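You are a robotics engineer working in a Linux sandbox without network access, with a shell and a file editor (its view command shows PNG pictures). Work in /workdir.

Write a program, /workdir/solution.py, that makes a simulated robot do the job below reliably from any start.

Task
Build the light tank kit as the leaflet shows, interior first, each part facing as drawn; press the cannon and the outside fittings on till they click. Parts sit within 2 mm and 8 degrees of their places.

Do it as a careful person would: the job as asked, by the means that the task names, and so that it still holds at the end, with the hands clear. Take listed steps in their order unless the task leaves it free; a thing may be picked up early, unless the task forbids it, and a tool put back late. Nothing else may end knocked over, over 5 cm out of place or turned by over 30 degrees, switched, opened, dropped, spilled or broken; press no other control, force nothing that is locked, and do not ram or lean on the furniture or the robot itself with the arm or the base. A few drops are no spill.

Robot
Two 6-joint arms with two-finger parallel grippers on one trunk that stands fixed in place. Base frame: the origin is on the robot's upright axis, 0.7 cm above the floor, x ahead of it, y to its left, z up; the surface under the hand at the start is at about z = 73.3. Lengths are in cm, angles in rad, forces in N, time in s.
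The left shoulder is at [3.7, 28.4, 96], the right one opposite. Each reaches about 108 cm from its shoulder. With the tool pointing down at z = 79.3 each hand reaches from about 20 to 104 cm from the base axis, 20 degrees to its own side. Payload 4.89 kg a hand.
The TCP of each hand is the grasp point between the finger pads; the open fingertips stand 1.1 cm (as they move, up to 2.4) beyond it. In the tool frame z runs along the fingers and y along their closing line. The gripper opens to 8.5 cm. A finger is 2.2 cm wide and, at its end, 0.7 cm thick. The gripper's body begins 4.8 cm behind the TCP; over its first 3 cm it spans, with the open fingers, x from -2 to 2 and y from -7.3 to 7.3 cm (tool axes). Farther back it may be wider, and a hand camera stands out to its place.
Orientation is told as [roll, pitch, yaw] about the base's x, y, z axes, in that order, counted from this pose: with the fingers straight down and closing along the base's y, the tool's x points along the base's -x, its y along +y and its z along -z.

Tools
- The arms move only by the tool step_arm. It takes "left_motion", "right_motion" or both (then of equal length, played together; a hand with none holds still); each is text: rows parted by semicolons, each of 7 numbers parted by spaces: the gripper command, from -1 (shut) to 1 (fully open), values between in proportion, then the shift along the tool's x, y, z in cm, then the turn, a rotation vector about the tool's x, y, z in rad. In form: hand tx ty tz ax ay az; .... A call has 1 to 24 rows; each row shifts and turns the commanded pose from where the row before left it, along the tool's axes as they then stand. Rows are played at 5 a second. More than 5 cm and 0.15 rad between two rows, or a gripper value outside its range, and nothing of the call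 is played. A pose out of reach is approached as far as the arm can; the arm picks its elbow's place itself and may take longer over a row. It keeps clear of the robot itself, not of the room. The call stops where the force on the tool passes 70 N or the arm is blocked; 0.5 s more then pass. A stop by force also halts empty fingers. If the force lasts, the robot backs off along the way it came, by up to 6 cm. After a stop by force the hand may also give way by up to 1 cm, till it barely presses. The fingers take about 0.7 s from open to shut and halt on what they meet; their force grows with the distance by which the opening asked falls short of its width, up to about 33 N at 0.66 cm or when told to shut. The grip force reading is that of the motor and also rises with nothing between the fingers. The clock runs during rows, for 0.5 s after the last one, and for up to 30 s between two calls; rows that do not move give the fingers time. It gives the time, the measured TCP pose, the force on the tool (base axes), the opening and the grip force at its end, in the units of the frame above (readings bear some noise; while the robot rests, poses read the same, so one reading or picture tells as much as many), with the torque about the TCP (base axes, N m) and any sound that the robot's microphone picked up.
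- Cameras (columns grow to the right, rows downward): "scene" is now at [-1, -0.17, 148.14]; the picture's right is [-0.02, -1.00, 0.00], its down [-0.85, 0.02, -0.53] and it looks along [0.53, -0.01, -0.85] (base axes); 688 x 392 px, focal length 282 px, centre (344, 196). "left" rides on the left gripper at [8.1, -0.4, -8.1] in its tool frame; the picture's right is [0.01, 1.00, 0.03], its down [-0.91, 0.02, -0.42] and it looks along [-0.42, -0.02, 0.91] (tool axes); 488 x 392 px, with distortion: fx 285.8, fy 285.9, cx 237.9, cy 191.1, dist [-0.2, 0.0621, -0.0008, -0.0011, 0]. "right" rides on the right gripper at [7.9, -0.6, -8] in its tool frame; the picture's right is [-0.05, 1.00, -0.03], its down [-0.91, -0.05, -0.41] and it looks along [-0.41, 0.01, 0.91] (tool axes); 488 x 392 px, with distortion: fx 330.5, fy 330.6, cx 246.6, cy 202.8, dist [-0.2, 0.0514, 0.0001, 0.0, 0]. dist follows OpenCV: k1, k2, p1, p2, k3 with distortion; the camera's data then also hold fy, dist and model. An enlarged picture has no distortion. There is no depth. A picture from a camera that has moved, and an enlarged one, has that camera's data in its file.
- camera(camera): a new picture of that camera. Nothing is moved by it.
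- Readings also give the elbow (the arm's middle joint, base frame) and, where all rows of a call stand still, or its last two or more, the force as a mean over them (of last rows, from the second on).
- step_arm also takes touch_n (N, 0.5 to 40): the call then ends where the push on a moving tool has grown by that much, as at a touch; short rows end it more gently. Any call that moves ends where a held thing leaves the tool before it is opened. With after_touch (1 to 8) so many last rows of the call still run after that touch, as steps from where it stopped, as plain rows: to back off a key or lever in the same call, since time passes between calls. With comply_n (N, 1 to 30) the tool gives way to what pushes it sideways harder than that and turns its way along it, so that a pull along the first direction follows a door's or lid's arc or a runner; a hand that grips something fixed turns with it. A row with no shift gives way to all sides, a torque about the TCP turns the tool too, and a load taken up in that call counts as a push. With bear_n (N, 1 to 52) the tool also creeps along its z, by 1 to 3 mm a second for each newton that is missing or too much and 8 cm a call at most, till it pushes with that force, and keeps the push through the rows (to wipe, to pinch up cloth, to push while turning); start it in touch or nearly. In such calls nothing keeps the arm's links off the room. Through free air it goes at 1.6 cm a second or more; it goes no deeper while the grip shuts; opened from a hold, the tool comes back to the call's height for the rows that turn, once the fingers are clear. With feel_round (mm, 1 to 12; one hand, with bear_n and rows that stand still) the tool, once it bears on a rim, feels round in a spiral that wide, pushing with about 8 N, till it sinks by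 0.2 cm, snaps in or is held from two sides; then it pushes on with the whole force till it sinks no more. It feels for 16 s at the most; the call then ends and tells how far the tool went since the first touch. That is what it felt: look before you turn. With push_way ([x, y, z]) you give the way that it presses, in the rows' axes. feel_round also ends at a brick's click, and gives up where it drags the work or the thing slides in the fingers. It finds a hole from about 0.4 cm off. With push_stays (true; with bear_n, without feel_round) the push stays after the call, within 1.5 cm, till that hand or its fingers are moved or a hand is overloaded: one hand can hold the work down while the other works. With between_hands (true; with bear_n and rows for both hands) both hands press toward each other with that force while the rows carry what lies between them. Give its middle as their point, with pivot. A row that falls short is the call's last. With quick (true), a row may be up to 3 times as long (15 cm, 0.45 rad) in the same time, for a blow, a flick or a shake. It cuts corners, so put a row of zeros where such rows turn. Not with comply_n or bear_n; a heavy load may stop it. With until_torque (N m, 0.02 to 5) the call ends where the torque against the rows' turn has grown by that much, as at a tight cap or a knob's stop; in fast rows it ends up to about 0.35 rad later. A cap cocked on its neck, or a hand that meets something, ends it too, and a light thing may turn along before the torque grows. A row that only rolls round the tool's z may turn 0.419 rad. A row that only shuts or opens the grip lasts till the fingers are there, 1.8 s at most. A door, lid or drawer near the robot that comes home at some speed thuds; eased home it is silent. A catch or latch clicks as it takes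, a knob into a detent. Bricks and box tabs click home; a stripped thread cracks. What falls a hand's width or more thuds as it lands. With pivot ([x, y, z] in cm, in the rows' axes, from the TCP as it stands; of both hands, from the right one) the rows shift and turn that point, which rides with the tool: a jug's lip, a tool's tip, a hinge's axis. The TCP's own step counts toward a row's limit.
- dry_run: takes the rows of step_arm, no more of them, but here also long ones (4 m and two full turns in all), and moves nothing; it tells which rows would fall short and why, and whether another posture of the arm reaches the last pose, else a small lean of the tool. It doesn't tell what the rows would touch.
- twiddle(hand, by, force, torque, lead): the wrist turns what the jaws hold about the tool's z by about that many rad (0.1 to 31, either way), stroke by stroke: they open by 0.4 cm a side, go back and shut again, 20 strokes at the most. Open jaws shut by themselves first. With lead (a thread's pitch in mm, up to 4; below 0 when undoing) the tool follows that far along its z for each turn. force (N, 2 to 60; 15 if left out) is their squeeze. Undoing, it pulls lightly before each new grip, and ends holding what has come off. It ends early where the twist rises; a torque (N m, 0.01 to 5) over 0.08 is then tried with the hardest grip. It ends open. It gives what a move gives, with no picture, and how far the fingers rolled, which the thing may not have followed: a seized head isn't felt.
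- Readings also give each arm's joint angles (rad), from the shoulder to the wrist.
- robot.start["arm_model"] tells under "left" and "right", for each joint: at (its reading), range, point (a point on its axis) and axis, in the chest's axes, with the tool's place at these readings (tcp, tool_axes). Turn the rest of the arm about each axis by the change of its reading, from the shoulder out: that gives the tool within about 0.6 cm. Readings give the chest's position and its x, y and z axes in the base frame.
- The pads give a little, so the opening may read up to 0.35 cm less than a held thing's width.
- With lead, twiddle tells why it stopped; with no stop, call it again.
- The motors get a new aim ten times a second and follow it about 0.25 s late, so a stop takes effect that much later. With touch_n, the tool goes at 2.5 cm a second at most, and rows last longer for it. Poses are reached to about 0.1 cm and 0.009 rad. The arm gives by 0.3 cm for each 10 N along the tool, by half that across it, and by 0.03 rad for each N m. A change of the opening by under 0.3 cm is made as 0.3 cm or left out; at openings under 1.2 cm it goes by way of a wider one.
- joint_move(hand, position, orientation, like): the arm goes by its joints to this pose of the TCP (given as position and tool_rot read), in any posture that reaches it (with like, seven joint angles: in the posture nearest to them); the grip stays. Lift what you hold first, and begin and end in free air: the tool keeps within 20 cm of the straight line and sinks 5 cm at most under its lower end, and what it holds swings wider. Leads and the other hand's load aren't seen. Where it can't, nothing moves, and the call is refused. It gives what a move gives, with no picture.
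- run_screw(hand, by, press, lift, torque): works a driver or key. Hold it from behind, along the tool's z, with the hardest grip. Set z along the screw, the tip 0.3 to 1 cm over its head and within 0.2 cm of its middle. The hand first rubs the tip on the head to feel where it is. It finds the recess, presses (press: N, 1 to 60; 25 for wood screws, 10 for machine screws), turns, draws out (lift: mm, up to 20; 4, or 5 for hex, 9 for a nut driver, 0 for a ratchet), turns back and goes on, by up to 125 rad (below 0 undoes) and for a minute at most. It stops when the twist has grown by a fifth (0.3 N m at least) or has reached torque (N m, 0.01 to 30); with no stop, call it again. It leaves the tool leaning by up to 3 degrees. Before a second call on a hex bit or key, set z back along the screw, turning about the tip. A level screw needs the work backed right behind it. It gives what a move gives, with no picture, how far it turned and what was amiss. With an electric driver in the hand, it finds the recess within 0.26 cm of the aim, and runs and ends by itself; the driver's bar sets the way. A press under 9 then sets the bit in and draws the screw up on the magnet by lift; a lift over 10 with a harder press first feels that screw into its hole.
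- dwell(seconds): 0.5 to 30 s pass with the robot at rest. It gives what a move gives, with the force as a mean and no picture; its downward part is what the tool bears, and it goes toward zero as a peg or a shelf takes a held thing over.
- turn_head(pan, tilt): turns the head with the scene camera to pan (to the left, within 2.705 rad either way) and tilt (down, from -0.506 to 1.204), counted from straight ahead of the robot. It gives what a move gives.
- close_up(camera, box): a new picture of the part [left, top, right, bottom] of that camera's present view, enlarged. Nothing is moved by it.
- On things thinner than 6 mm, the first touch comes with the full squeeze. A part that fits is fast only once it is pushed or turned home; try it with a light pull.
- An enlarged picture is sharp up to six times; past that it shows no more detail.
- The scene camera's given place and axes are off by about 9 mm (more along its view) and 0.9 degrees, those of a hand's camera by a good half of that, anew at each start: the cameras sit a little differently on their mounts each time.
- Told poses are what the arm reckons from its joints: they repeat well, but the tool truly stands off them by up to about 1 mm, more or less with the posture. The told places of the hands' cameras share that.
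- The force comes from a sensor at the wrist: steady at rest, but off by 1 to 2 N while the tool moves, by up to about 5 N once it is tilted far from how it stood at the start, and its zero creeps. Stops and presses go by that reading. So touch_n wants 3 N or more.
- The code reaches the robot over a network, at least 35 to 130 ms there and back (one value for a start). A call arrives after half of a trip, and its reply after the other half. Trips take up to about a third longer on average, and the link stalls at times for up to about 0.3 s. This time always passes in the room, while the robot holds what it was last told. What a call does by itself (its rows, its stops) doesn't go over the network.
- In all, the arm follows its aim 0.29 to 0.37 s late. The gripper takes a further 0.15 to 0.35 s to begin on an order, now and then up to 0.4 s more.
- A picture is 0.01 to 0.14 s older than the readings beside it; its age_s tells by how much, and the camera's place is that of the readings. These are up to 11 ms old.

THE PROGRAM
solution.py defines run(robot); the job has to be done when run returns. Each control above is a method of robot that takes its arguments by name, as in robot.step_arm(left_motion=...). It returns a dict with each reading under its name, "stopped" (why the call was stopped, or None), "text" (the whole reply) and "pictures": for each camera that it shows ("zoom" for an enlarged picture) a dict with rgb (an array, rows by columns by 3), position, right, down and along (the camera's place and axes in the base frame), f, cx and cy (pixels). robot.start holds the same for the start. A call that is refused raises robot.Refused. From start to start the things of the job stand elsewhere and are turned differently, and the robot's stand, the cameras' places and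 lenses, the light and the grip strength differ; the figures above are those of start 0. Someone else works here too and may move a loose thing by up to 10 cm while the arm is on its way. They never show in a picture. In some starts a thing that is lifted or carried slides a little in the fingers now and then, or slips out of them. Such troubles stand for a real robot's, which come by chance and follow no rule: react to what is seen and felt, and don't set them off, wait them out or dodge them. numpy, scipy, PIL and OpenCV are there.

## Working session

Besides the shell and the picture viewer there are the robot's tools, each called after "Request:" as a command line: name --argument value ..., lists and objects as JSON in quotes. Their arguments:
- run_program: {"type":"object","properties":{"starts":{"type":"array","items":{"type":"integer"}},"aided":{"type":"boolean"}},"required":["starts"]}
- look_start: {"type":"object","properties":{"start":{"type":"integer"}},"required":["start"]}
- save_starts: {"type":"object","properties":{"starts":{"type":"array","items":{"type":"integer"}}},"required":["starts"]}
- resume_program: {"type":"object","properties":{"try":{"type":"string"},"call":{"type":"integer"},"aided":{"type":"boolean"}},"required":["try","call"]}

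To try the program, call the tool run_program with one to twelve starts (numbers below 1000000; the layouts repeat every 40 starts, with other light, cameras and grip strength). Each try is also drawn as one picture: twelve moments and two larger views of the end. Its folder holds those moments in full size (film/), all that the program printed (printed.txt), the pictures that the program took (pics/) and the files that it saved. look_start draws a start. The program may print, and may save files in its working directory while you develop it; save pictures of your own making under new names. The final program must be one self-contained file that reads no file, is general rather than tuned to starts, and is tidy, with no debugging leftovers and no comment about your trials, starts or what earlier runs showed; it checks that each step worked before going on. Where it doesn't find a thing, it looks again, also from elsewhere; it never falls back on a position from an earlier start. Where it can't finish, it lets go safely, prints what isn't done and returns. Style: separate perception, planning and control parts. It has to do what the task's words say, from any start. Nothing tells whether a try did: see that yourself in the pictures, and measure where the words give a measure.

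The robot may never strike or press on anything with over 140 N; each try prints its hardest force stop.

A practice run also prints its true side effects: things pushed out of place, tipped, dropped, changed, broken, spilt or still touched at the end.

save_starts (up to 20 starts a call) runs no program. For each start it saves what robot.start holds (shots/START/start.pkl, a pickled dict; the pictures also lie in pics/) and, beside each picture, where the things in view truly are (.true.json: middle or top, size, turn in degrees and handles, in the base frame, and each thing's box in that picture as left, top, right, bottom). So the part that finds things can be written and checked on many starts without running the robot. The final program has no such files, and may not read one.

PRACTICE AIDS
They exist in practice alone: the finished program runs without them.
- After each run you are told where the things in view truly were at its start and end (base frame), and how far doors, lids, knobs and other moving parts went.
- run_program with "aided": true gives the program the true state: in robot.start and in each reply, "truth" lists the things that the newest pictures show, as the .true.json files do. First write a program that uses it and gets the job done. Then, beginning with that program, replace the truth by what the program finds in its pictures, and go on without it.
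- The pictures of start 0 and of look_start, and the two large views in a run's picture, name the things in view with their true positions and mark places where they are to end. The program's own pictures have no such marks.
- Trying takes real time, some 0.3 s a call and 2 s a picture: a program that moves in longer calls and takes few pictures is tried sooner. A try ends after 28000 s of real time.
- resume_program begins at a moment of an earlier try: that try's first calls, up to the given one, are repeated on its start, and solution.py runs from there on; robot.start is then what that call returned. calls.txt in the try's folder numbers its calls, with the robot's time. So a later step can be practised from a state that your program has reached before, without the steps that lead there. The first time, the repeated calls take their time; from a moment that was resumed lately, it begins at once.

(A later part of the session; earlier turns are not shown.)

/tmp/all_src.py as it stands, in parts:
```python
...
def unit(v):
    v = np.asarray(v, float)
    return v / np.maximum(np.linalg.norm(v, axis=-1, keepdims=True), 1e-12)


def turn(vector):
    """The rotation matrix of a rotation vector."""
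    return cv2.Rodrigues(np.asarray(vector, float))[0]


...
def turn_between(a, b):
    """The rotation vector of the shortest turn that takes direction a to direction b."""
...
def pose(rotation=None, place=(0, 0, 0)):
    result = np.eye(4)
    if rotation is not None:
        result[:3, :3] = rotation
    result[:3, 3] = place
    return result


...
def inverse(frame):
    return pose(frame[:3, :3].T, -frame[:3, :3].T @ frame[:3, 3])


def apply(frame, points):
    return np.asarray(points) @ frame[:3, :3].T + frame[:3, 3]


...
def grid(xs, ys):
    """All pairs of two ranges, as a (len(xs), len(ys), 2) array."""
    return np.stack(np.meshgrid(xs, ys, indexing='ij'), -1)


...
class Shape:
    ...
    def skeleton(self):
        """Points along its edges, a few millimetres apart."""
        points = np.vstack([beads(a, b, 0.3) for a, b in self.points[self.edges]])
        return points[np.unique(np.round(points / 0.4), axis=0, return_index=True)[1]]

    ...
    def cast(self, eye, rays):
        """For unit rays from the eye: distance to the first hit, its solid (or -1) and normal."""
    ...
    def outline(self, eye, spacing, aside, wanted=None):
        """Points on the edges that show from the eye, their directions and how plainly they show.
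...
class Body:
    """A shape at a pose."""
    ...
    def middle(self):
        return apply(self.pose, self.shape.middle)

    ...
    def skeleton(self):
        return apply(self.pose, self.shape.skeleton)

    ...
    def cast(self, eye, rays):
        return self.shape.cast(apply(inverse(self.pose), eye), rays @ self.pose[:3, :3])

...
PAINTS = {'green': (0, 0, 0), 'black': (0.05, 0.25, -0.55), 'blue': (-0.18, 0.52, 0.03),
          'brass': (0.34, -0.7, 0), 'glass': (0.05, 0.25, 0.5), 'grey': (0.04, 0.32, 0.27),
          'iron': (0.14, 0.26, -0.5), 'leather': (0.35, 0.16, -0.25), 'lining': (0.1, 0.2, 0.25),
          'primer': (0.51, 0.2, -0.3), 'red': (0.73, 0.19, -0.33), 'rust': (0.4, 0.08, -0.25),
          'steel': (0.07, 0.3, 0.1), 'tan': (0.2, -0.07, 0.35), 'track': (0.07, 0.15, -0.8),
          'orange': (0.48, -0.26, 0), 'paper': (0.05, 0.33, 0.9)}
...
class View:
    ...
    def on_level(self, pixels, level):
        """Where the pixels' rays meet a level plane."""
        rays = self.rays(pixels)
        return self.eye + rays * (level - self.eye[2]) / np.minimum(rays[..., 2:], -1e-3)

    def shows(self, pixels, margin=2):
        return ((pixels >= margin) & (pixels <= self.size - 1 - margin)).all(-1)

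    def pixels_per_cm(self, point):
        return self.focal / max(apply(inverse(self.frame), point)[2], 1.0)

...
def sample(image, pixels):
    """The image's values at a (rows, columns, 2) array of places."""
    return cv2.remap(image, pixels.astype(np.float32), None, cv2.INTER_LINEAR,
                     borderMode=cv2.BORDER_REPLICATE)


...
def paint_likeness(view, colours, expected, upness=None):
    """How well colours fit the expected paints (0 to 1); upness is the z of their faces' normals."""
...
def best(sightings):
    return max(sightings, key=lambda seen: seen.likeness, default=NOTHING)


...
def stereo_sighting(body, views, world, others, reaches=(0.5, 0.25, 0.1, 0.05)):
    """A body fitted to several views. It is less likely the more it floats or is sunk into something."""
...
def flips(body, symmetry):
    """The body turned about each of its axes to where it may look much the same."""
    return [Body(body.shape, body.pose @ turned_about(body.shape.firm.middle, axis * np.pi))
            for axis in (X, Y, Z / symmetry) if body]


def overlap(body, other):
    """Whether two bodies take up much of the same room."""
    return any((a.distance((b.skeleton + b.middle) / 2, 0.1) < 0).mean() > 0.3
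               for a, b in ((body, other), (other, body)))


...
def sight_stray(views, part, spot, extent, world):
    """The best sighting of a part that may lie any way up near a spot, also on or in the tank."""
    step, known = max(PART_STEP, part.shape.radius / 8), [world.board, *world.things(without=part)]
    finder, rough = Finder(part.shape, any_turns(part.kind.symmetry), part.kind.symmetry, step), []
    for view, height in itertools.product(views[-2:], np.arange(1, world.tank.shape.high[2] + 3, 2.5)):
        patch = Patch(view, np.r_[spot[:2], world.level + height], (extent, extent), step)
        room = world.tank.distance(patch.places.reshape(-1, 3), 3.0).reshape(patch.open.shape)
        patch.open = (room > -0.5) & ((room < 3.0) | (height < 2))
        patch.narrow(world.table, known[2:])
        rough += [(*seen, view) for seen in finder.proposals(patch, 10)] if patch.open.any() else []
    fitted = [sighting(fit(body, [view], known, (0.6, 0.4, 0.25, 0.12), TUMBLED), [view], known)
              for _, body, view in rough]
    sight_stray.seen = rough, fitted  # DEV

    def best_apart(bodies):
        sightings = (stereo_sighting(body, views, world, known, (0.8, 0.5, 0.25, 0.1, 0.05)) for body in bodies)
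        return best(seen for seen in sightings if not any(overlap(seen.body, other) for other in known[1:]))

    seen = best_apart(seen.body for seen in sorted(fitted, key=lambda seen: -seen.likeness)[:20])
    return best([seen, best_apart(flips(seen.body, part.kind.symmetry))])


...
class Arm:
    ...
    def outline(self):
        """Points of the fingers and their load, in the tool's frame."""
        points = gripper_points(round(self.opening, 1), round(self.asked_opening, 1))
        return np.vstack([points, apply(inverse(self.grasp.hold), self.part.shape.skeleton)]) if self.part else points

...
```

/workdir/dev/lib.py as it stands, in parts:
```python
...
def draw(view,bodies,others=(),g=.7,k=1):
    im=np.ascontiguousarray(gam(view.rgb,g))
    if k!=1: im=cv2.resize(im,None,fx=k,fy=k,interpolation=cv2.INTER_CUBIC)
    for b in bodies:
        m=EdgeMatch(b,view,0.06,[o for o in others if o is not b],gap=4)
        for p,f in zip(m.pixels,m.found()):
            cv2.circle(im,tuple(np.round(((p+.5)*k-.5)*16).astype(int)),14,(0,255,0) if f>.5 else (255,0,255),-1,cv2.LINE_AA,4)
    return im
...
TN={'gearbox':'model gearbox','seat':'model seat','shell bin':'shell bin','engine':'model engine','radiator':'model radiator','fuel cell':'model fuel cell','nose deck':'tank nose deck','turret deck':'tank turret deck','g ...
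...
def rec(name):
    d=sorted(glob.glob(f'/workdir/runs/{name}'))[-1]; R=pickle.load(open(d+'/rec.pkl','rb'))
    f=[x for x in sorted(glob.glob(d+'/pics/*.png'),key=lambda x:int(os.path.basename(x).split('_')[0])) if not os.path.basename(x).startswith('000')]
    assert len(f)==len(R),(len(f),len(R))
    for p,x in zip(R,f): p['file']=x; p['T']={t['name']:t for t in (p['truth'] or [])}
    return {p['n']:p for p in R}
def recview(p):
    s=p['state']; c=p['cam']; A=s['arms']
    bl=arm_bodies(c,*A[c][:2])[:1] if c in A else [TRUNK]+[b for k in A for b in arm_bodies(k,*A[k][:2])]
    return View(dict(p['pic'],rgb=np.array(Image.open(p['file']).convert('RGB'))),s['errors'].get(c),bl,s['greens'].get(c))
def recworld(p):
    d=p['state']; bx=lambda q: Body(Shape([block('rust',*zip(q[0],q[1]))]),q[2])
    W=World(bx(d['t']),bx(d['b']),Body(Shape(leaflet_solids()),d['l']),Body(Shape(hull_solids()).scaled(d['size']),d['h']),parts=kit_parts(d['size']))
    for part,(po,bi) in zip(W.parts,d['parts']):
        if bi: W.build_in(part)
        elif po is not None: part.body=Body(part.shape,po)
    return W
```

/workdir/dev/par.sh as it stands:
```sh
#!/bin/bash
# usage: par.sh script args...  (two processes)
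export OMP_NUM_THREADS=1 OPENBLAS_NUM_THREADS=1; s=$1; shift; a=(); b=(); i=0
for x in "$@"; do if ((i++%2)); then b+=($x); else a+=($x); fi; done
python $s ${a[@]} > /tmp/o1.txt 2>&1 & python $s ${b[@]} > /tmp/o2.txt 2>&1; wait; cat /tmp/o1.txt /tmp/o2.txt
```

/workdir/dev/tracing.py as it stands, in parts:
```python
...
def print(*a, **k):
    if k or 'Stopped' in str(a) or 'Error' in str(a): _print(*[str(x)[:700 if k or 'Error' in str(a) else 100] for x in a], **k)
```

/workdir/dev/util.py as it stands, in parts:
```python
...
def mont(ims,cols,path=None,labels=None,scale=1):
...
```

```bash
cd /workdir/dev && cat src/a_geometry.py | sed -n '1,290p'
```

```text
"""Builds the light tank kit with two arms.

Sections: geometry, shapes, perception, planning, control and the job itself.
Lengths are in cm and angles in rad; a pose is a 4 x 4 matrix in the base frame.
"""
import heapq
import itertools
import re
from collections import namedtuple
from contextlib import suppress
from dataclasses import dataclass, field, replace
from functools import cached_property, lru_cache

import cv2
import numpy as np
from scipy.ndimage import maximum_filter1d
from scipy.optimize import least_squares
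from scipy.spatial import ConvexHull
from scipy.spatial.transform import Rotation

# ======================================================================================
# Geometry
# ======================================================================================

X, Y, Z = np.eye(3)


def unit(v):
    v = np.asarray(v, float)
    return v / np.maximum(np.linalg.norm(v, axis=-1, keepdims=True), 1e-12)


def turn(vector):
    """The rotation matrix of a rotation vector."""
    return cv2.Rodrigues(np.asarray(vector, float))[0]


def turn_vector(rotation):
    return Rotation.from_matrix(rotation[:3, :3]).as_rotvec()


def turn_between(a, b):
    """The rotation vector of the shortest turn that takes direction a to direction b."""
    axis = np.cross(a, b)
    angle = np.arctan2(np.linalg.norm(axis), np.dot(a, b))
    if angle > np.pi - 1e-6:
        axis = np.cross(a, X if abs(a[0]) < 0.7 else Y)
    return unit(axis) * angle


def pose(rotation=None, place=(0, 0, 0)):
    result = np.eye(4)
    if rotation is not None:
        result[:3, :3] = rotation
    result[:3, 3] = place
    return result


def shift(vector):
    return pose(None, vector)


def inverse(frame):
    return pose(frame[:3, :3].T, -frame[:3, :3].T @ frame[:3, 3])


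def apply(frame, points):
    return np.asarray(points) @ frame[:3, :3].T + frame[:3, 3]


def turned_about(point, vector):
    """The motion that turns by a rotation vector about a point."""
    rotation = turn(vector)
    return pose(rotation, point - rotation @ point)


def heading(direction):
    return np.arctan2(direction[1], direction[0])


def wrap(angle):
    return (angle + np.pi) % (2 * np.pi) - np.pi


def beads(a, b, spacing):
    """Evenly spread points from a to b, no farther apart than the spacing."""
    return np.linspace(a, b, int(np.linalg.norm(np.subtract(b, a)) / spacing) + 2)


def grid(xs, ys):
    """All pairs of two ranges, as a (len(xs), len(ys), 2) array."""
    return np.stack(np.meshgrid(xs, ys, indexing='ij'), -1)


class Solid:
    """A convex piece in one paint: the hull of some points. Smooth ones show only sharp creases."""

    def __init__(self, paint, points, smooth=False):
        self.paint, self.smooth = paint, smooth
        self.points = np.asarray(points, float)

    def moved(self, frame):
        return Solid(self.paint, apply(frame, self.points), self.smooth)

    def at(self, x=0.0, y=0.0, z=0.0):
        return self.moved(shift([x, y, z]))

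    def facets(self):
        """Face planes, and edges as (point, point, face, face)."""
        hull = ConvexHull(self.points)
        same = np.abs(hull.equations[:, None] - hull.equations[None]).max(2) < 1e-5
        firsts, face = np.unique(same.argmax(1), return_inverse=True)
        edges = [(corners[k - 1], corners[k - 2], face[i], face[j])
                 for i, corners in enumerate(hull.simplices)
                 for k, j in enumerate(hull.neighbors[i]) if face[i] < face[j]]
        return hull.equations[firsts], np.array(edges)


class Shape:
    """A rigid thing made of convex solids."""

    CREASE, SHARP_CREASE = np.cos(np.radians([25, 62]))

    def __init__(self, solids):
        self.solids, self.paints = solids, [solid.paint for solid in solids]
        self.planes, edges, normals, limits, count = [], [], [], [], 0
        for solid in solids:
            planes, solid_edges = solid.facets()
            self.planes.append(planes)
            edges.append(solid_edges[:, :2] + count)
            normals.append(planes[solid_edges[:, 2:], :3])
            limits += [self.SHARP_CREASE if solid.smooth else self.CREASE] * len(solid_edges)
            count += len(solid.points)
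        self.points = np.vstack([solid.points for solid in solids])
        self.edges = np.vstack(edges)
        self.edge_normals = np.vstack(normals)
        self.creased = (self.edge_normals[:, 0] * self.edge_normals[:, 1]).sum(1) < limits
        self.bounds = np.array([[solid.points.min(0), solid.points.max(0)] for solid in solids])
        self.low, self.high = self.points.min(0), self.points.max(0)
        self.middle = (self.low + self.high) / 2
        self.radius = np.linalg.norm(self.high - self.low) / 2

    def scaled(self, factor):
        return Shape([Solid(s.paint, s.points * factor, s.smooth) for s in self.solids])

    @cached_property
    def firm(self):
        """The shape without its thin trimmings."""
        return Shape([solid for solid in self.solids if np.ptp(solid.points, axis=0).min() > 0.545])

    @cached_property
    def skeleton(self):
        """Points along its edges, a few millimetres apart."""
        points = np.vstack([beads(a, b, 0.3) for a, b in self.points[self.edges]])
        return points[np.unique(np.round(points / 0.4), axis=0, return_index=True)[1]]

    @cached_property
    def centre_of_mass(self):
        volumes = [ConvexHull(solid.points).volume for solid in self.solids]
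        return np.average(self.bounds.mean(1), axis=0, weights=volumes)

    def cast(self, eye, rays):
        """For unit rays from the eye: distance to the first hit, its solid (or -1) and normal."""
        distance = np.full(len(rays), np.inf)
        solid = np.full(len(rays), -1)
        normal = np.zeros((len(rays), 3))
        middles = self.bounds.mean(1) - eye
        radii = np.linalg.norm(self.bounds[:, 1] - self.bounds[:, 0], axis=1) / 2
        near = (middles @ rays.T) ** 2 > ((middles ** 2).sum(1) - radii ** 2)[:, None]
        for index in np.flatnonzero(near.any(1)):
            planes, which = self.planes[index], np.flatnonzero(near[index])
            slope = planes[:, :3] @ rays[which].T + 1e-12
            along = -(planes[:, :3] @ eye + planes[:, 3])[:, None] / slope
            entries = np.where(slope < 0, along, -np.inf)
            enter = entries.max(0)
            leave = np.where(slope > 0, along, np.inf).min(0)
            hit = (enter < leave) & (enter > 0) & (enter < distance[which])
            which = which[hit]
            distance[which], solid[which] = enter[hit], index
            normal[which] = planes[entries[:, hit].argmax(0), :3]
        return distance, solid, normal

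    def distance(self, points, limit):
        """How far the points are from the shape at least, up to a limit; below 0 inside it."""
        result = np.full(len(points), float(limit))
        near = (points.max(0) > self.bounds[:, 0] - limit) & (points.min(0) < self.bounds[:, 1] + limit)
        for index in np.flatnonzero(near.all(1)):
            from_box = np.linalg.norm(points - np.clip(points, *self.bounds[index]), axis=1)
            planes, which = self.planes[index], from_box < limit
            outside = (points[which] @ planes[:, :3].T + planes[:, 3]).max(1)
            outside = np.where(outside > 0, np.maximum(outside, from_box[which]), outside)
            result[which] = np.minimum(result[which], outside)
        return result

    def outline(self, eye, spacing, aside, wanted=None):
        """Points on the edges that show from the eye, their directions and how plainly they show.

        An edge shows if the surfaces a little aside of it differ in paint, slope or depth;
        crowded edges count for less.
        """
        start, end = self.points[self.edges[:, 0]], self.points[self.edges[:, 1]]
        facing = np.einsum('efk,ek->ef', self.edge_normals, eye - start) > 0
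        shown = np.flatnonzero((facing[:, 0] != facing[:, 1]) | (self.creased & facing.all(1)))
        start, span = start[shown], (end - start)[shown]
        length = np.linalg.norm(np.cross(span, unit(start - eye)), axis=1)
        ends = np.cumsum(length)
        stops = np.arange(spacing / 2, ends[-1], spacing)
        edge = np.searchsorted(ends, stops)
        share = 1 - (ends[edge] - stops) / length[edge]
        points, tangents = start[edge] + share[:, None] * span[edge], unit(span[edge])
        if wanted:
            chosen = wanted(points)
            points, tangents = points[chosen], tangents[chosen]
        across = unit(np.cross(tangents, points - eye)) * aside
        rays = unit(np.vstack([points, points + across, points - across]) - eye)
        depth, solid, normal = (a.reshape(3, len(points), *a.shape[1:]) for a in self.cast(eye, rays))
        depth = np.minimum(depth, 1e4)
        paint = np.array([self.paints.index(p) for p in self.paints] + [-1])[solid]
        plain = np.select([paint[1] != paint[2], (normal[1] * normal[2]).sum(1) < self.CREASE,
                           np.abs(depth[1] - depth[2]) > 0.3 + 8 * aside], [1.0, 0.6, 0.3], 0.0)
        keep = (plain > 0) & (depth[0] > np.linalg.norm(points - eye, axis=1) - 0.03)
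        keep &= solid[1:].max(0) >= 0
        _, cell, crowd = np.unique(np.floor(points[keep]) @ [1, 100, 10000], return_inverse=True, return_counts=True)
        return points[keep], tangents[keep], plain[keep] / np.maximum(crowd[cell] * min(spacing, 1) / 2, 1)


@dataclass(eq=False)
class Body:
    """A shape at a pose."""
    shape: Shape
    pose: np.ndarray

    @cached_property
    def middle(self):
        return apply(self.pose, self.shape.middle)

    @cached_property
    def points(self):
        return apply(self.pose, self.shape.points)

    @cached_property
    def skeleton(self):
        return apply(self.pose, self.shape.skeleton)

    @property
    def bottom(self):
        return self.points[:, 2].min()

    @property
    def top(self):
        return self.points[:, 2].max()

    @property
    def upright(self):
        return self.pose[2, 2] > 0.8

    def moved(self, motion):
        return Body(self.shape, motion @ self.pose)

    def cast(self, eye, rays):
        return self.shape.cast(apply(inverse(self.pose), eye), rays @ self.pose[:3, :3])

    def hides(self, eye, points):
        """Which of the points it hides from the eye."""
        reach = np.linalg.norm(points - eye, axis=1)
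        return self.cast(eye, unit(points - eye))[0] < reach - 0.05

    def distance(self, points, limit):
        return self.shape.distance(apply(inverse(self.pose), points), limit)

    def is_near(self, points, limit):
        """Whether each point lies within a limit of the body's bounding box."""
        local = (points - self.pose[:3, 3]) @ self.pose[:3, :3]
        return ((local > self.shape.low - limit) & (local < self.shape.high + limit)).all(-1)


def gap(points, obstacles, limit, radii=0.0):
    """The least distance, up to a limit, between balls at the points and the obstacles."""
    least, radii = limit, np.broadcast_to(radii, len(points))
    for body in obstacles:
        near = body.is_near(points, limit + radii[:, None])
        if near.any():
            least = min(least, (body.distance(points[near], limit + radii.max()) - radii[near]).min())
    return least
```

```bash
cd /workdir/dev && cat src/i_motion.py; sed -n '/def search_spots/,/^$/p' src/h_room.py
```

```text
# ======================================================================================
# Planning: clearances, routes and viewpoints
# ======================================================================================

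STEEPEST = 1.13    # how far the tool may lean
HIGHEST = 110.0    # a height of the TCP at which the wrist stays under the lamp
# How the tool leans and stands aside so as to touch with the flat of its fingertips or with their edge.
TOUCHES = ((0, 0), (0, 0.45), (0, -0.45), (0.3, 1.1), (-0.3, -1.1), (0.6, 1.1), (-0.6, -1.1), (0.9, 1.1), (-0.9, -1.1))


def tilt(tool):
    return np.arccos(np.clip(-tool[2, 2], -1, 1))


def finger_gap(tool, width, opening, obstacles, limit=0.35):
    """How clear of the obstacles the fingers keep while they move between two openings."""
    fingers = Body(gripper_shape(round(opening, 2)), tool)
    near = [body for body in obstacles if body.is_near(fingers.middle, fingers.shape.radius)]
    corners = np.vstack([body.points for body in near] + [np.zeros((0, 3))])
    return min(gap(apply(tool, gripper_points(round(width, 2), round(opening, 2))), near, limit),
               gap(corners, [fingers], limit))


def limb_balls(stance):
    chains = [(beads(a, b, 2.0), radius) for a, b, radius in stance.limbs]
    return np.vstack([chain for chain, _ in chains]), np.concatenate([[r] * len(chain) for chain, r in chains])


def arm_gap(stance, obstacles, limit):
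    centres, radii = limb_balls(stance)
    return gap(centres, obstacles, limit, radii)


def strain(side, tool, obstacles):
    """How awkward it is for an arm to work at a tool pose; infinite where it can't."""
    if tilt(tool) > STEEPEST:
        return np.inf
    stance, lifted = posture(side, tool), posture(side, shift(Z * np.clip(92 - tool[2, 3], 0, 8)) @ tool)
    if not stance or not lifted or abs(stance.roll) > 2.85:
        return np.inf
    room = min(arm_gap(stance, obstacles, 3.0), arm_gap(lifted, obstacles, 3.0))
    if room < 1.0:
        return np.inf
    return (2 * tilt(tool) ** 2 + 0.05 * abs(stance.roll) + 0.2 * (1 + stance.stretch)
            + 5 * max(stance.stretch - 0.85, -0.8 - stance.stretch, 0) + 0.3 * (3.0 - room))


def glide(side, start, goal, stride, swing=0.13):
    """Poses on the straight way to a goal, the hand rolling round the way that the wrist can."""
    def split(tool):
        lean = turn_between(-Z, tool[:3, 2])
        yaw, stance = heading((turn(-lean) @ tool[:3, :3] @ DOWN)[:, 0]), posture(side, tool, strict=False)
        wound = stance.azimuth + stance.roll
        return np.r_[tool[:3, 3], lean, wound + wrap(yaw - wound)]

    first, last = split(start), split(goal)
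    way = last - first
    count = max(np.linalg.norm(way[:3]) / stride, (np.linalg.norm(way[3:6]) + abs(way[6])) / swing)
    return [pose(turn(step[3:6]) @ turn(Z * step[6]) @ DOWN, step[:3])
            for step in np.linspace(first, last, int(count) + 2)[1:]]


def glide_through(side, poses, stride):
    return [tool for start, goal in zip(poses, poses[1:]) for tool in glide(side, start, goal, stride)]


def approach(tool, height):
    """The pose some way above a grasp, from which the fingers come down beside the part."""
    return shift(height * unit(Z - tool[2, 1] * tool[:3, 1])) @ tool


def hover_offset(shape, seat, tank_shape):
    """Where a part waits over its seat, clear of its neighbours, as a shift in the hull's frame."""
    offsets = [X * ahead + Z * height for height in (1.1, 2.2) for ahead in (0, 0.3, -0.3)]
    return max(offsets, key=lambda offset: tank_shape.distance(apply(seat, shape.skeleton) + offset, 0.25).min())


def headroom(side, tool, outline, world):
    """How far a hand stands over the height at which it safely passes the loose parts and, near it, the tank."""
    centres, radii = limb_balls(posture(side, tool, strict=False))
    centres, radii = np.vstack([centres, apply(tool, outline)]), np.r_[radii, np.zeros(len(outline))]
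    loose_top = max([world.level + 2.5] + [body.top for body in world.loose()])
    near_tank = world.tank.is_near(centres, radii[:, None] + [3.5, 3.5, np.inf])
    return (centres[:, 2] - radii - np.maximum(loose_top, near_tank * world.tank.top)).min() - 1.5


def route(side, start, goal, outline, world, other_arm, loaded=False):
    """Tool poses up over the kit, across and down to a goal, or None. A load is carried low and slowly.

    The outline holds points of the fingers and their load, in the tool's frame.
    """
    obstacles = [world.leaflet, *world.fixtures(), *other_arm]
    stride = 2.0 if loaded else 3.5

    def room(tool):
        stance = posture(side, tool)
        return min(arm_gap(stance, obstacles, 2.5), gap(apply(tool, outline), obstacles, 2.5)) if stance else -np.inf

    first, last = (shift(-Z * min(headroom(side, tool, outline, world), 0)) @ tool for tool in (start, goal))
    hubs = [last[:3, 3], first[:3, 3]] + [(x, OUTWARD[side] * y, z) for z in (95, 106)
                                          for y in (15, 0, 30) for x in (38, 50, 30, 62)]
    detours = [[]] + [[pose(first[:3, :3], hub), pose(last[:3, :3], hub)] for hub in hubs] \
        + [[pose(DOWN, hub)] for hub in hubs]
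    ample = max(min(room(first), room(last)) - 0.3, 0.5)
    ceilings = [min(start[2, 3], goal[2, 3])] * loaded + [np.inf]
    for wanted, ceiling, detour in itertools.product((ample, 0.5), ceilings, detours):
        across = np.array([first, *glide_through(side, [first, *detour, last], stride)])
        heights = [max(tool[2, 3] - headroom(side, tool, outline, world), min(tool[2, 3], ceiling)) for tool in across]
        across[:, 2, 3] = maximum_filter1d(heights, 3)
        if all(room(tool) >= wanted for tool in across[1:-1]):
            return glide_through(side, [start, first, *across[1:-1], last, goal], 1.05 * stride)
    return None


def tool_turns(leans):
    """Tool rotations all round the compass, with the fingers leaning toward the camera's side."""
    return [turn(Z * yaw) @ DOWN @ turn(Y * lean) for lean in leans for yaw in np.arange(12) * np.pi / 6]


def aimed(rotation, target, aside, distance):
    """The tool pose from which its camera sees the target clear of the fingers."""
    return pose(rotation, target - rotation @ (CAMERA_PLACE + distance * unit([-0.3, aside, 1])))


def viewing_strain(side, tool, target, world, hindrances):
    """The strain of a pose for a look at a body, raised by what it can't see of it."""
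    things = [thing for thing in world.things() if thing is not target]
    cost = strain(side, tool, [*world.obstacles(), *hindrances[side]])
    if cost == np.inf or tool[2, 3] > HIGHEST or finger_gap(tool, WIDEST, WIDEST, world.obstacles(), 1.5) < 1.5:
        return np.inf
    points = target.skeleton[::max(len(target.skeleton) // 30, 1)]
    return cost + 6 * np.any([thing.hides(apply(tool, CAMERA_PLACE), points) for thing in things], axis=0).mean()


def stereo_viewpoints(target, world, hindrances, tools, looks):
    """An arm and two poses for looks at a body from two sides, unlike some earlier looks; or None."""
    def cost(side, pair):
        eye = np.mean([apply(tool, CAMERA_PLACE) for tool in pair], axis=0)
        return (max(viewing_strain(side, tool, target, world, hindrances) for tool in pair)
                + sum(3 * np.exp(-np.square((eye - look) / 12).sum()) for look in looks))

    for distance, asides in itertools.product((24, 33), ((-0.33, 0.33), (-0.5, 0), (0, 0.5))):
        options = [(side, [aimed(rotation, target.middle, aside, distance) for aside in asides])
                   for side in OUTWARD for rotation in tool_turns((0, -0.35, 0.4, -0.65, 0.8))]
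        costs = np.array([cost(*option) for option in options])
        for index in np.argsort(costs)[:np.isfinite(costs).sum()]:
            side, pair = options[index]
            pair.sort(key=lambda tool: np.linalg.norm((tool - tools[side])[:3, 3]))
            if all(route(side, start, goal, gripper_points(WIDEST), world, hindrances[side])
                   for start, goal in zip([tools[side], *pair], pair)):
                return side, pair
    return None


def calibration_viewpoints(side, world, hindrances):
    """Poses for looks at the hull from near and far, which differ in their turn as much as they can."""
    chosen = []
    for aside, distance in ((-0.25, 24), (0.3, 37), (0.25, 24), (-0.3, 37), (0, 22), (0.3, 29), (-0.3, 29)):
        tools = [aimed(rotation, world.tank.middle, aside, distance) for rotation in tool_turns((0, -0.35, 0.5))]
        tools.sort(key=lambda tool: -min((np.linalg.norm((tool - other)[:3, :3] * [1, 1, 3]) for other in chosen),
                                         default=0))
        chosen += itertools.islice((tool for tool in tools
                                    if viewing_strain(side, tool, world.tank, world, hindrances) < 2.2
                                    and gap(apply(tool, gripper_points(WIDEST)), [world.leaflet], 4) >= 4), 1)
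    return sorted(chosen, key=lambda tool: posture(side, tool).roll)


def feeling_pose(side, world, hindrances, opening):
    """A pose in which the fingertips touch a bare stretch of a fender, or None."""
    size = world.parts[0].size
    tools = [world.tank.pose @ pose(turn(Z * way * np.pi / 2) @ DOWN, np.multiply((-3.0, fender * 5.8, 4.4), size))
             @ shift(-Z * fingertip(opening)) for fender in SIDES for way in SIDES]
    strains = [strain(side, tool, [*world.obstacles(), *hindrances[side]]) for tool in tools]
    return tools[np.argmin(strains)] if min(strains) < np.inf else None


def touching_poses(part, point, world, hindrances):
    """Arms and poses with which the shut fingers rest on a part's top, over a point; the best first."""
    body, things, options = part.body, [world.table, world.board, *world.things(without=part)], []
    for yaw, (lean, aside) in itertools.product(np.arange(12) * np.pi / 6, TOUCHES):
        rotation = turn(Z * (heading(body.pose[:3, 0]) + yaw)) @ DOWN @ turn(Y * lean)
        tool = pose(rotation, np.r_[point[:2], body.top]) @ shift((aside, 0, -fingertip(0)))
        for _ in range(3):
            tool = shift(-Z * max(finger_gap(tool, 0, 0, [body], 2.0) - 0.15, 0)) @ tool
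        if finger_gap(tool, 0, 0, things) > 0.3:
            options += [(strain(side, tool, [*world.obstacles(), *hindrances[side]]) + abs(aside) + np.cos(yaw) ** 2,
                         side, tool) for side in OUTWARD]
    return [(side, tool) for cost, side, tool in sorted(options, key=lambda option: option[0]) if cost < np.inf]


def work_area(world, spacing):
    """Points all over that part of the table on which the kit is laid out."""
    low, high = world.table.shape.low[:2], np.minimum(world.table.shape.high, world.board.shape.high + 18)[:2]
    spots = grid(*(np.arange(a + spacing / 2, b, spacing) for a, b in zip(low, high)))
    return apply(world.board.pose, spots.reshape(-1, 2) @ [X, Y])


def search_spots(world):
    """Where the hands look for a part that the head doesn't see, from the tank outward."""
    spots = [spot for spot in work_area(world, 15.0) if not world.leaflet.is_near(spot + 5 * Z, -3)]
    return sorted(spots, key=lambda spot: np.linalg.norm(spot - world.tank.middle))


def resting_pose(side, world, away_from):
    """Where an arm waits while the other one works at a place and at the tank."""
    places = ((30, 40), (28, 33), (28, 26), (60, 46), (60, 36), (32, 20))
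    return max((pose(DOWN, (x, OUTWARD[side] * y, HIGHEST - 2)) for x, y in places), key=lambda tool: min(
        arm_gap(posture(side, tool), world.obstacles(), 4), np.linalg.norm((tool[:3, 3] - away_from)[:2]) / 4))


def unhiding_pose(side, world, eye):
    """Where an arm hides the least of the work place from the head."""
    points = work_area(world, 5.0)

    def cost(tool):
        hidden = np.any([body.hides(eye, points) for body in arm_bodies(side, tool, WIDEST)], axis=0)
        return hidden.sum() + strain(side, tool, world.obstacles())

    return min((pose(DOWN, (x, OUTWARD[side] * y, HIGHEST)) for x in range(35, 75, 5) for y in (18, 26, 34)), key=cost)
```

```bash
cd /workdir/dev; cat > stray.py <<'EOF'
DIRECTIONS = 8


def edge_maps(picture):
    """For each direction across an edge, how surely a picture has such an edge near each pixel."""
    by_x, by_y = (cv2.Sobel(np.sqrt(picture + 8), -1, k, 1 - k, scale=1 / 8) for k in (0, 1))
    xx, yy, xy = (by_x * by_x).sum(2), (by_y * by_y).sum(2), (by_x * by_y).sum(2)
    rise = np.sqrt(np.hypot(xx - yy, 2 * xy))
    sharp = np.maximum(rise - 0.6 * cv2.blur(rise, (7, 7)) - np.median(rise), 0)
    strength, doubled = sharp / (sharp + 0.08), np.arctan2(2 * xy, xx - yy)
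    for direction in np.arange(DIRECTIONS) * np.pi / DIRECTIONS:
        edges = strength * np.maximum(np.cos(doubled - np.float32(2 * direction)), 0) ** 2
        yield cv2.GaussianBlur(cv2.dilate(edges, np.ones((3, 3))), (0, 0), 1.0)


class Sketches:
    """A shape as it looks from all round: for each way, some points on its edges and on its faces."""

    EDGES, FACES = 40, 20

    def __init__(self, shape, count=200):
        heights, angles = np.linspace(1, -1, count), np.arange(count) * np.pi * (3 - np.sqrt(5))
        self.ways = np.column_stack([np.sqrt(1 - heights ** 2) * wave(angles) for wave in (np.cos, np.sin)] + [heights])
        self.points, self.tangents, self.paints = map(np.array, zip(*(self._sketch(shape, way) for way in self.ways)))
        self.points, self.tangents = np.float32(self.points - shape.middle), np.float32(self.tangents)

    def _sketch(self, shape, way):
        def evenly(weights, count):
            return np.searchsorted(np.cumsum(weights), (np.arange(count) + 0.5) / count * np.sum(weights))

        eye = shape.middle + 25 * way
        points, tangents, plain = shape.outline(eye, shape.radius / 20, shape.radius / 15)
        plane = grid(*2 * [np.linspace(-shape.radius, shape.radius, 30)]).reshape(-1, 2)
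        rays = unit(plane @ turn(turn_between(Z, way))[:, :2].T - 25 * way)
        depth, solid, _ = shape.cast(eye, rays)
        edges, faces = evenly(plain ** 2, self.EDGES), evenly(solid >= 0, self.FACES)
        return (np.vstack([points[edges], eye + rays[faces] * depth[faces, None]]), tangents[edges],
                [DIRECTIONS + list(PAINTS).index(shape.paints[index]) for index in solid[faces]])


class Clues:
    """A view's edges and paints as coarse maps, which count for less where known things may account for them."""

    def __init__(self, view, pitch, things):
        self.view, self.pitch = view, pitch
        pixels = grid(*(np.arange(-pitch, count + pitch, pitch) for count in view.size))
        picture = sample(cv2.GaussianBlur(view.rgb, (0, 0), 0.4 * pitch), pixels)
        rays = view.rays(pixels.reshape(-1, 2))
        depths = np.min([body.cast(view.eye, rays)[0] for body in (*things, *view.blockers)], axis=0)
        self.depths = np.where(view.shows(pixels, 0), (depths * (rays @ view.frame[:3, 2])).reshape(pixels.shape[:2]), 0)
        maps = [edges - K['norm'] * cv2.blur(edges, (13, 13)) for edges in edge_maps(picture)]
        maps += [paint_likeness(view, picture, tint) * (1 - K['own'] * np.isfinite(self.depths)) for tint in PAINTS.values()]
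        self.maps = np.array(maps, np.float32)

    def shares(self, sketches, turns, places):
        """For many poses of a shape's middle, how much of its edges and of its paints the view shows."""
        camera, count = inverse(self.view.frame), sketches.EDGES
        turns, places = np.float32(camera[:3, :3] @ turns).transpose(0, 2, 1), np.float32(apply(camera, places))
        way = ((turns @ places[..., None])[..., 0] @ np.float32(sketches.ways).T).argmin(1)
        x, y, z = np.moveaxis(sketches.points[way] @ turns + places[:, None], -1, 0)
        along_x, along_y, along_z = np.moveaxis(sketches.tangents[way] @ turns, -1, 0)
        x, y = x / z, y / z
        across = np.arctan2(along_x - x[:, :count] * along_z, y[:, :count] * along_z - along_y)
        channels = np.hstack([np.round(across * DIRECTIONS / np.pi).astype(int) % DIRECTIONS, sketches.paints[way]])
        cells = [np.clip((flat * self.view.focal + centre) / self.pitch + 1.5, 0, size - 1).astype(int)
                 for flat, centre, size in zip((x, y), self.view.centre, self.depths.shape)]
        values = np.where(z < self.depths[tuple(cells)] + 0.3, self.maps[(channels, *cells)], K['hid'])
        return values[:, :count].mean(1), values[:, count:].mean(1)


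def dropped(shape, turns, places, grounds):
    """The places of a shape's middle once it is lowered, in each of the turns, onto the grounds."""
    cell, low, high = 0.3, places.min(0) - shape.radius - 1, places.max(0) + shape.radius + 1
    spots, eye = grid(*(np.arange(a, b, cell) for a, b in zip(low[:2], high[:2]))) @ [X, Y], (low + high) / 2 + 1e4 * Z
    rays = unit(spots.reshape(-1, 3) - eye)
    relief = eye[2] - np.min([body.cast(eye, rays)[0] for body in grounds], axis=0).reshape(spots.shape[:2])
    heights = np.zeros(len(places))
    for point in shape.skeleton[::max(len(shape.skeleton) // 60, 1)] - shape.middle:
        turned = turns @ point
        cells = np.round((places + turned - low)[:, :2] / cell).astype(int)
        heights = np.maximum(heights, relief[tuple(cells.T)] - turned[:, 2])
    return np.column_stack([places[:, :2], heights])


K = dict(norm=0.5, own=0.3, hid=0.15, n=200_000)


def stray_proposals(views, shape, spot, extent, world, things):
    """Bodies that fit the views best, bred from a host of random ones that lie on the work place."""
    random, sketches = np.random.default_rng(len(views)), Sketches(shape)

    def scores(turns, places, cell):
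        clues = [Clues(view, cell * view.pixels_per_cm(spot), things) for view in views]
        return np.concatenate([np.mean([each.shares(sketches, turns[k:k + 2000], places[k:k + 2000]) for each in clues],
                                       axis=0).prod(0) for k in range(0, len(turns), 2000)])

    grounds = [world.table, world.board, *things]
    turns = Rotation.random(K['n'], random).as_matrix()
    places = dropped(shape, turns, spot + random.uniform(-extent, extent, (len(turns), 3)), grounds)
    cell = 0.12 + shape.radius / 18
    order = np.argsort(-scores(turns, places, cell))
    LOG.append((turns[order], places[order]))
    for count, spread in ((2000, 1), (700, 0.8), (300, 0.6), (150, 0.45), (100, 0.35), (60, 0.25)):
        parents = np.repeat(order[:count], 40)
        changes = random.normal(0, spread, (len(parents), 6)) * (np.arange(len(parents)) % 40 > 0)[:, None]
        turns = Rotation.from_rotvec(0.13 * changes[:, :3]).as_matrix() @ turns[parents]
        places = places[parents] + 1.2 * cell * changes[:, 3:]
        unfooted = (places - dropped(shape, turns, places, grounds))[:, 2]
        broods = (scores(turns, places, cell * max(spread, 0.5)) / (1 + (unfooted / 5 / cell) ** 4)).reshape(count, -1)
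        order = (broods.argmax(1) + 40 * np.arange(count))[np.argsort(-broods.max(1))]
        LOG.append((turns[order], places[order]))
    return [Body(shape, pose(turns[k], places[k] - turns[k] @ shape.middle)) for k in order]


def sight_stray(views, part, spot, extent, world):
    """The best sighting of a part that may lie any way up near a spot, also on or in the tank."""
    things = world.things(without=part)

    def best_apart(bodies):
        sightings = (stereo_sighting(body, views, world, [world.board, *things], (0.8, 0.5, 0.25, 0.1, 0.05))
                     for body in bodies)
        return best(seen for seen in sightings if not any(overlap(seen.body, other) for other in things))

    seen = best_apart(stray_proposals(views, part.shape, spot, extent, world, things)[:20])
    return best([seen, best_apart(flips(seen.body, part.kind.symmetry))])
EOF
cat > t44.py <<'EOF'
# stray bench on real cases: t44.py caseindex...
from lib import *
import time
exec(open('stray.py').read()); K.update(eval(os.environ.get('K','{}')))
CASES=[('021_start28',115,118,'exhaust deck'),('021_start28',115,116,'exhaust deck'),('021_start28',117,118,'exhaust deck'),('021_start28',135,136,'exhaust deck'),
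('014_start1',86,89,'turret deck'),('021_start15',93,94,'turret deck'),('014_start39',314,315,'crate'),('014_start17',43,46,'seat'),('014_start2',61,64,'fuel cell'),('014_start2',158,161,'cupola'),('020_start18',231,232,'drum'),('014_start27',41,44,'shell bin')]
for c in map(int,sys.argv[1:]):
    run,a,b,name=CASES[c]; R=rec(run); V=[recview(R[n]) for n in range(a,b+1)]; W=recworld(R[b]); part=[p for p in W.parts if p.kind.name==name and not p.built_in][0]
    spot=np.mean([v.on_level(v.size/2,W.level+1) for v in V],axis=0); t=time.time(); LOG=[]
    ext=min(11,V[0].size[1]/2/V[0].pixels_per_cm(spot)*1.2)
    s=sight_stray(V,part,spot,ext,W)
    ranks=[np.flatnonzero((np.linalg.norm(P-s.body.middle,axis=1)<.3*part.shape.radius+.3)&(np.abs(np.einsum('nij,ij->nj',T,s.body.pose[:3,:3])).min(1)>.88))[:2].tolist() for T,P in LOG]
    print(c,name,len(V),'%.2f'%s.likeness,s.body.middle.round(1),round(np.degrees(np.arccos(s.body.pose[2,2]))),[(t['centre'],t['tilt']) for t in R[b]['truth'] or [] if t['name']==TN[name]],'%.0fs'%(time.time()-t),ranks,flush=True)
EOF
time ./par.sh t44.py 0 1 2 3 4 5 6 7 8 9 10 11
```

```text
0 exhaust deck 4 0.57 [65.6 -8.5 79. ] 49 [([65.6, -8.5, 79.1], 49)] 8s [[0, 1], [0, 1], [0, 1], [0, 1], [0, 1], [0, 1], [0, 1]]
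2 exhaust deck 2 0.56 [65.6 -8.5 79. ] 49 [([65.6, -8.5, 79.1], 49)] 5s [[0, 1], [0, 1], [0, 1], [0, 1], [0, 1], [0, 1], [0, 1]]
4 turret deck 4 0.72 [82.1  3.8 81.3] 5 [([82.1, 3.8, 81.3], 5)] 9s [[0, 1], [0, 1], [0, 1], [0, 1], [0, 1], [0, 1], [0, 1]]
6 crate 2 0.36 [79.1 13.  75.8] 119 [] 5s [[8, 9], [1, 5], [0, 1], [0, 3], [0, 2], [0, 1], [0, 1]]
8 fuel cell 4 0.41 [58.1  1.2 76.6] 90 [([57.8, 1.2, 76.6], 90)] 7s [[0, 1], [0, 1], [0, 1], [0, 1], [0, 1], [0, 1], [0, 1]]
10 drum 2 0.71 [68.1 11.4 75.2] 87 [([60.6, 6.8, 76.3], 133)] 3s [[1, 4], [0, 5], [6, 15], [3, 10], [2, 5], [4, 6], [4, 5]]
1 exhaust deck 2 0.59 [65.6 -8.5 79. ] 49 [([65.6, -8.5, 79.1], 49)] 5s [[0, 9], [0, 1], [0, 1], [0, 1], [0, 1], [0, 1], [0, 1]]
3 exhaust deck 2 0.28 [64.7 -9.1 81. ] 23 [([65.6, -8.5, 79.1], 49)] 5s [[0, 2], [0, 4], [0, 1], [0, 1], [0, 1], [0, 1], [0, 1]]
5 turret deck 2 0.80 [47.4  2.2 80.3] 6 [([47.5, 2.3, 80.3], 6)] 5s [[0, 1], [0, 1], [0, 1], [0, 1], [0, 1], [0, 1], [0, 1]]
7 seat 4 0.45 [ 49.2 -12.6  78.8] 77 [([49.2, -12.7, 78.8], 77)] 7s [[0, 7], [0, 1], [0, 1], [0, 1], [0, 1], [0, 1], [0, 1]]
9 cupola 4 0.38 [74.1 -3.4 85.3] 16 [([74.1, -3.2, 85.5], 17)] 8s [[2, 3], [1, 6], [0, 2], [0, 3], [3, 5], [2, 5], [1, 9]]
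11 shell bin 4 0.44 [96.3 -1.4 77. ] 1 [([96.2, -1.4, 77.1], 0)] 7s [[0, 3], [0, 2], [0, 1], [0, 1], [0, 1], [0, 1], [0, 1]]
real	0m40.785s
user	1m19.665s
sys	0m0.452s
```

```bash
cd /workdir/dev && cat >> t44.py <<'EOF'
    IMS=globals().get('IMS',[])+[draw(v,[s.body],[W.tank]) for v in V[-2:]]
if os.environ.get('SHOW'): mont(IMS,6,'v/a.png',scale=.6)
EOF
SHOW=1 K="dict(n=500000)" python t44.py 3 6 10
```

```text
3 exhaust deck 2 0.27 [65.3 -9.3 81. ] 23 [([65.6, -8.5, 79.1], 49)] 7s [[0, 2], [0, 2], [0, 1], [0, 1], [0, 1], [0, 1], [0, 1]]
6 crate 2 0.34 [79.1 13.  75.7] 119 [] 9s [[2, 9], [0, 1], [0, 1], [0, 1], [0, 1], [0, 1], [0, 1]]
10 drum 2 0.70 [68.1 11.4 75.1] 87 [([60.6, 6.8, 76.3], 133)] 6s [[1, 2], [7, 8], [12, 21], [9, 11], [5, 6], [11, 15], [11, 19]]
```

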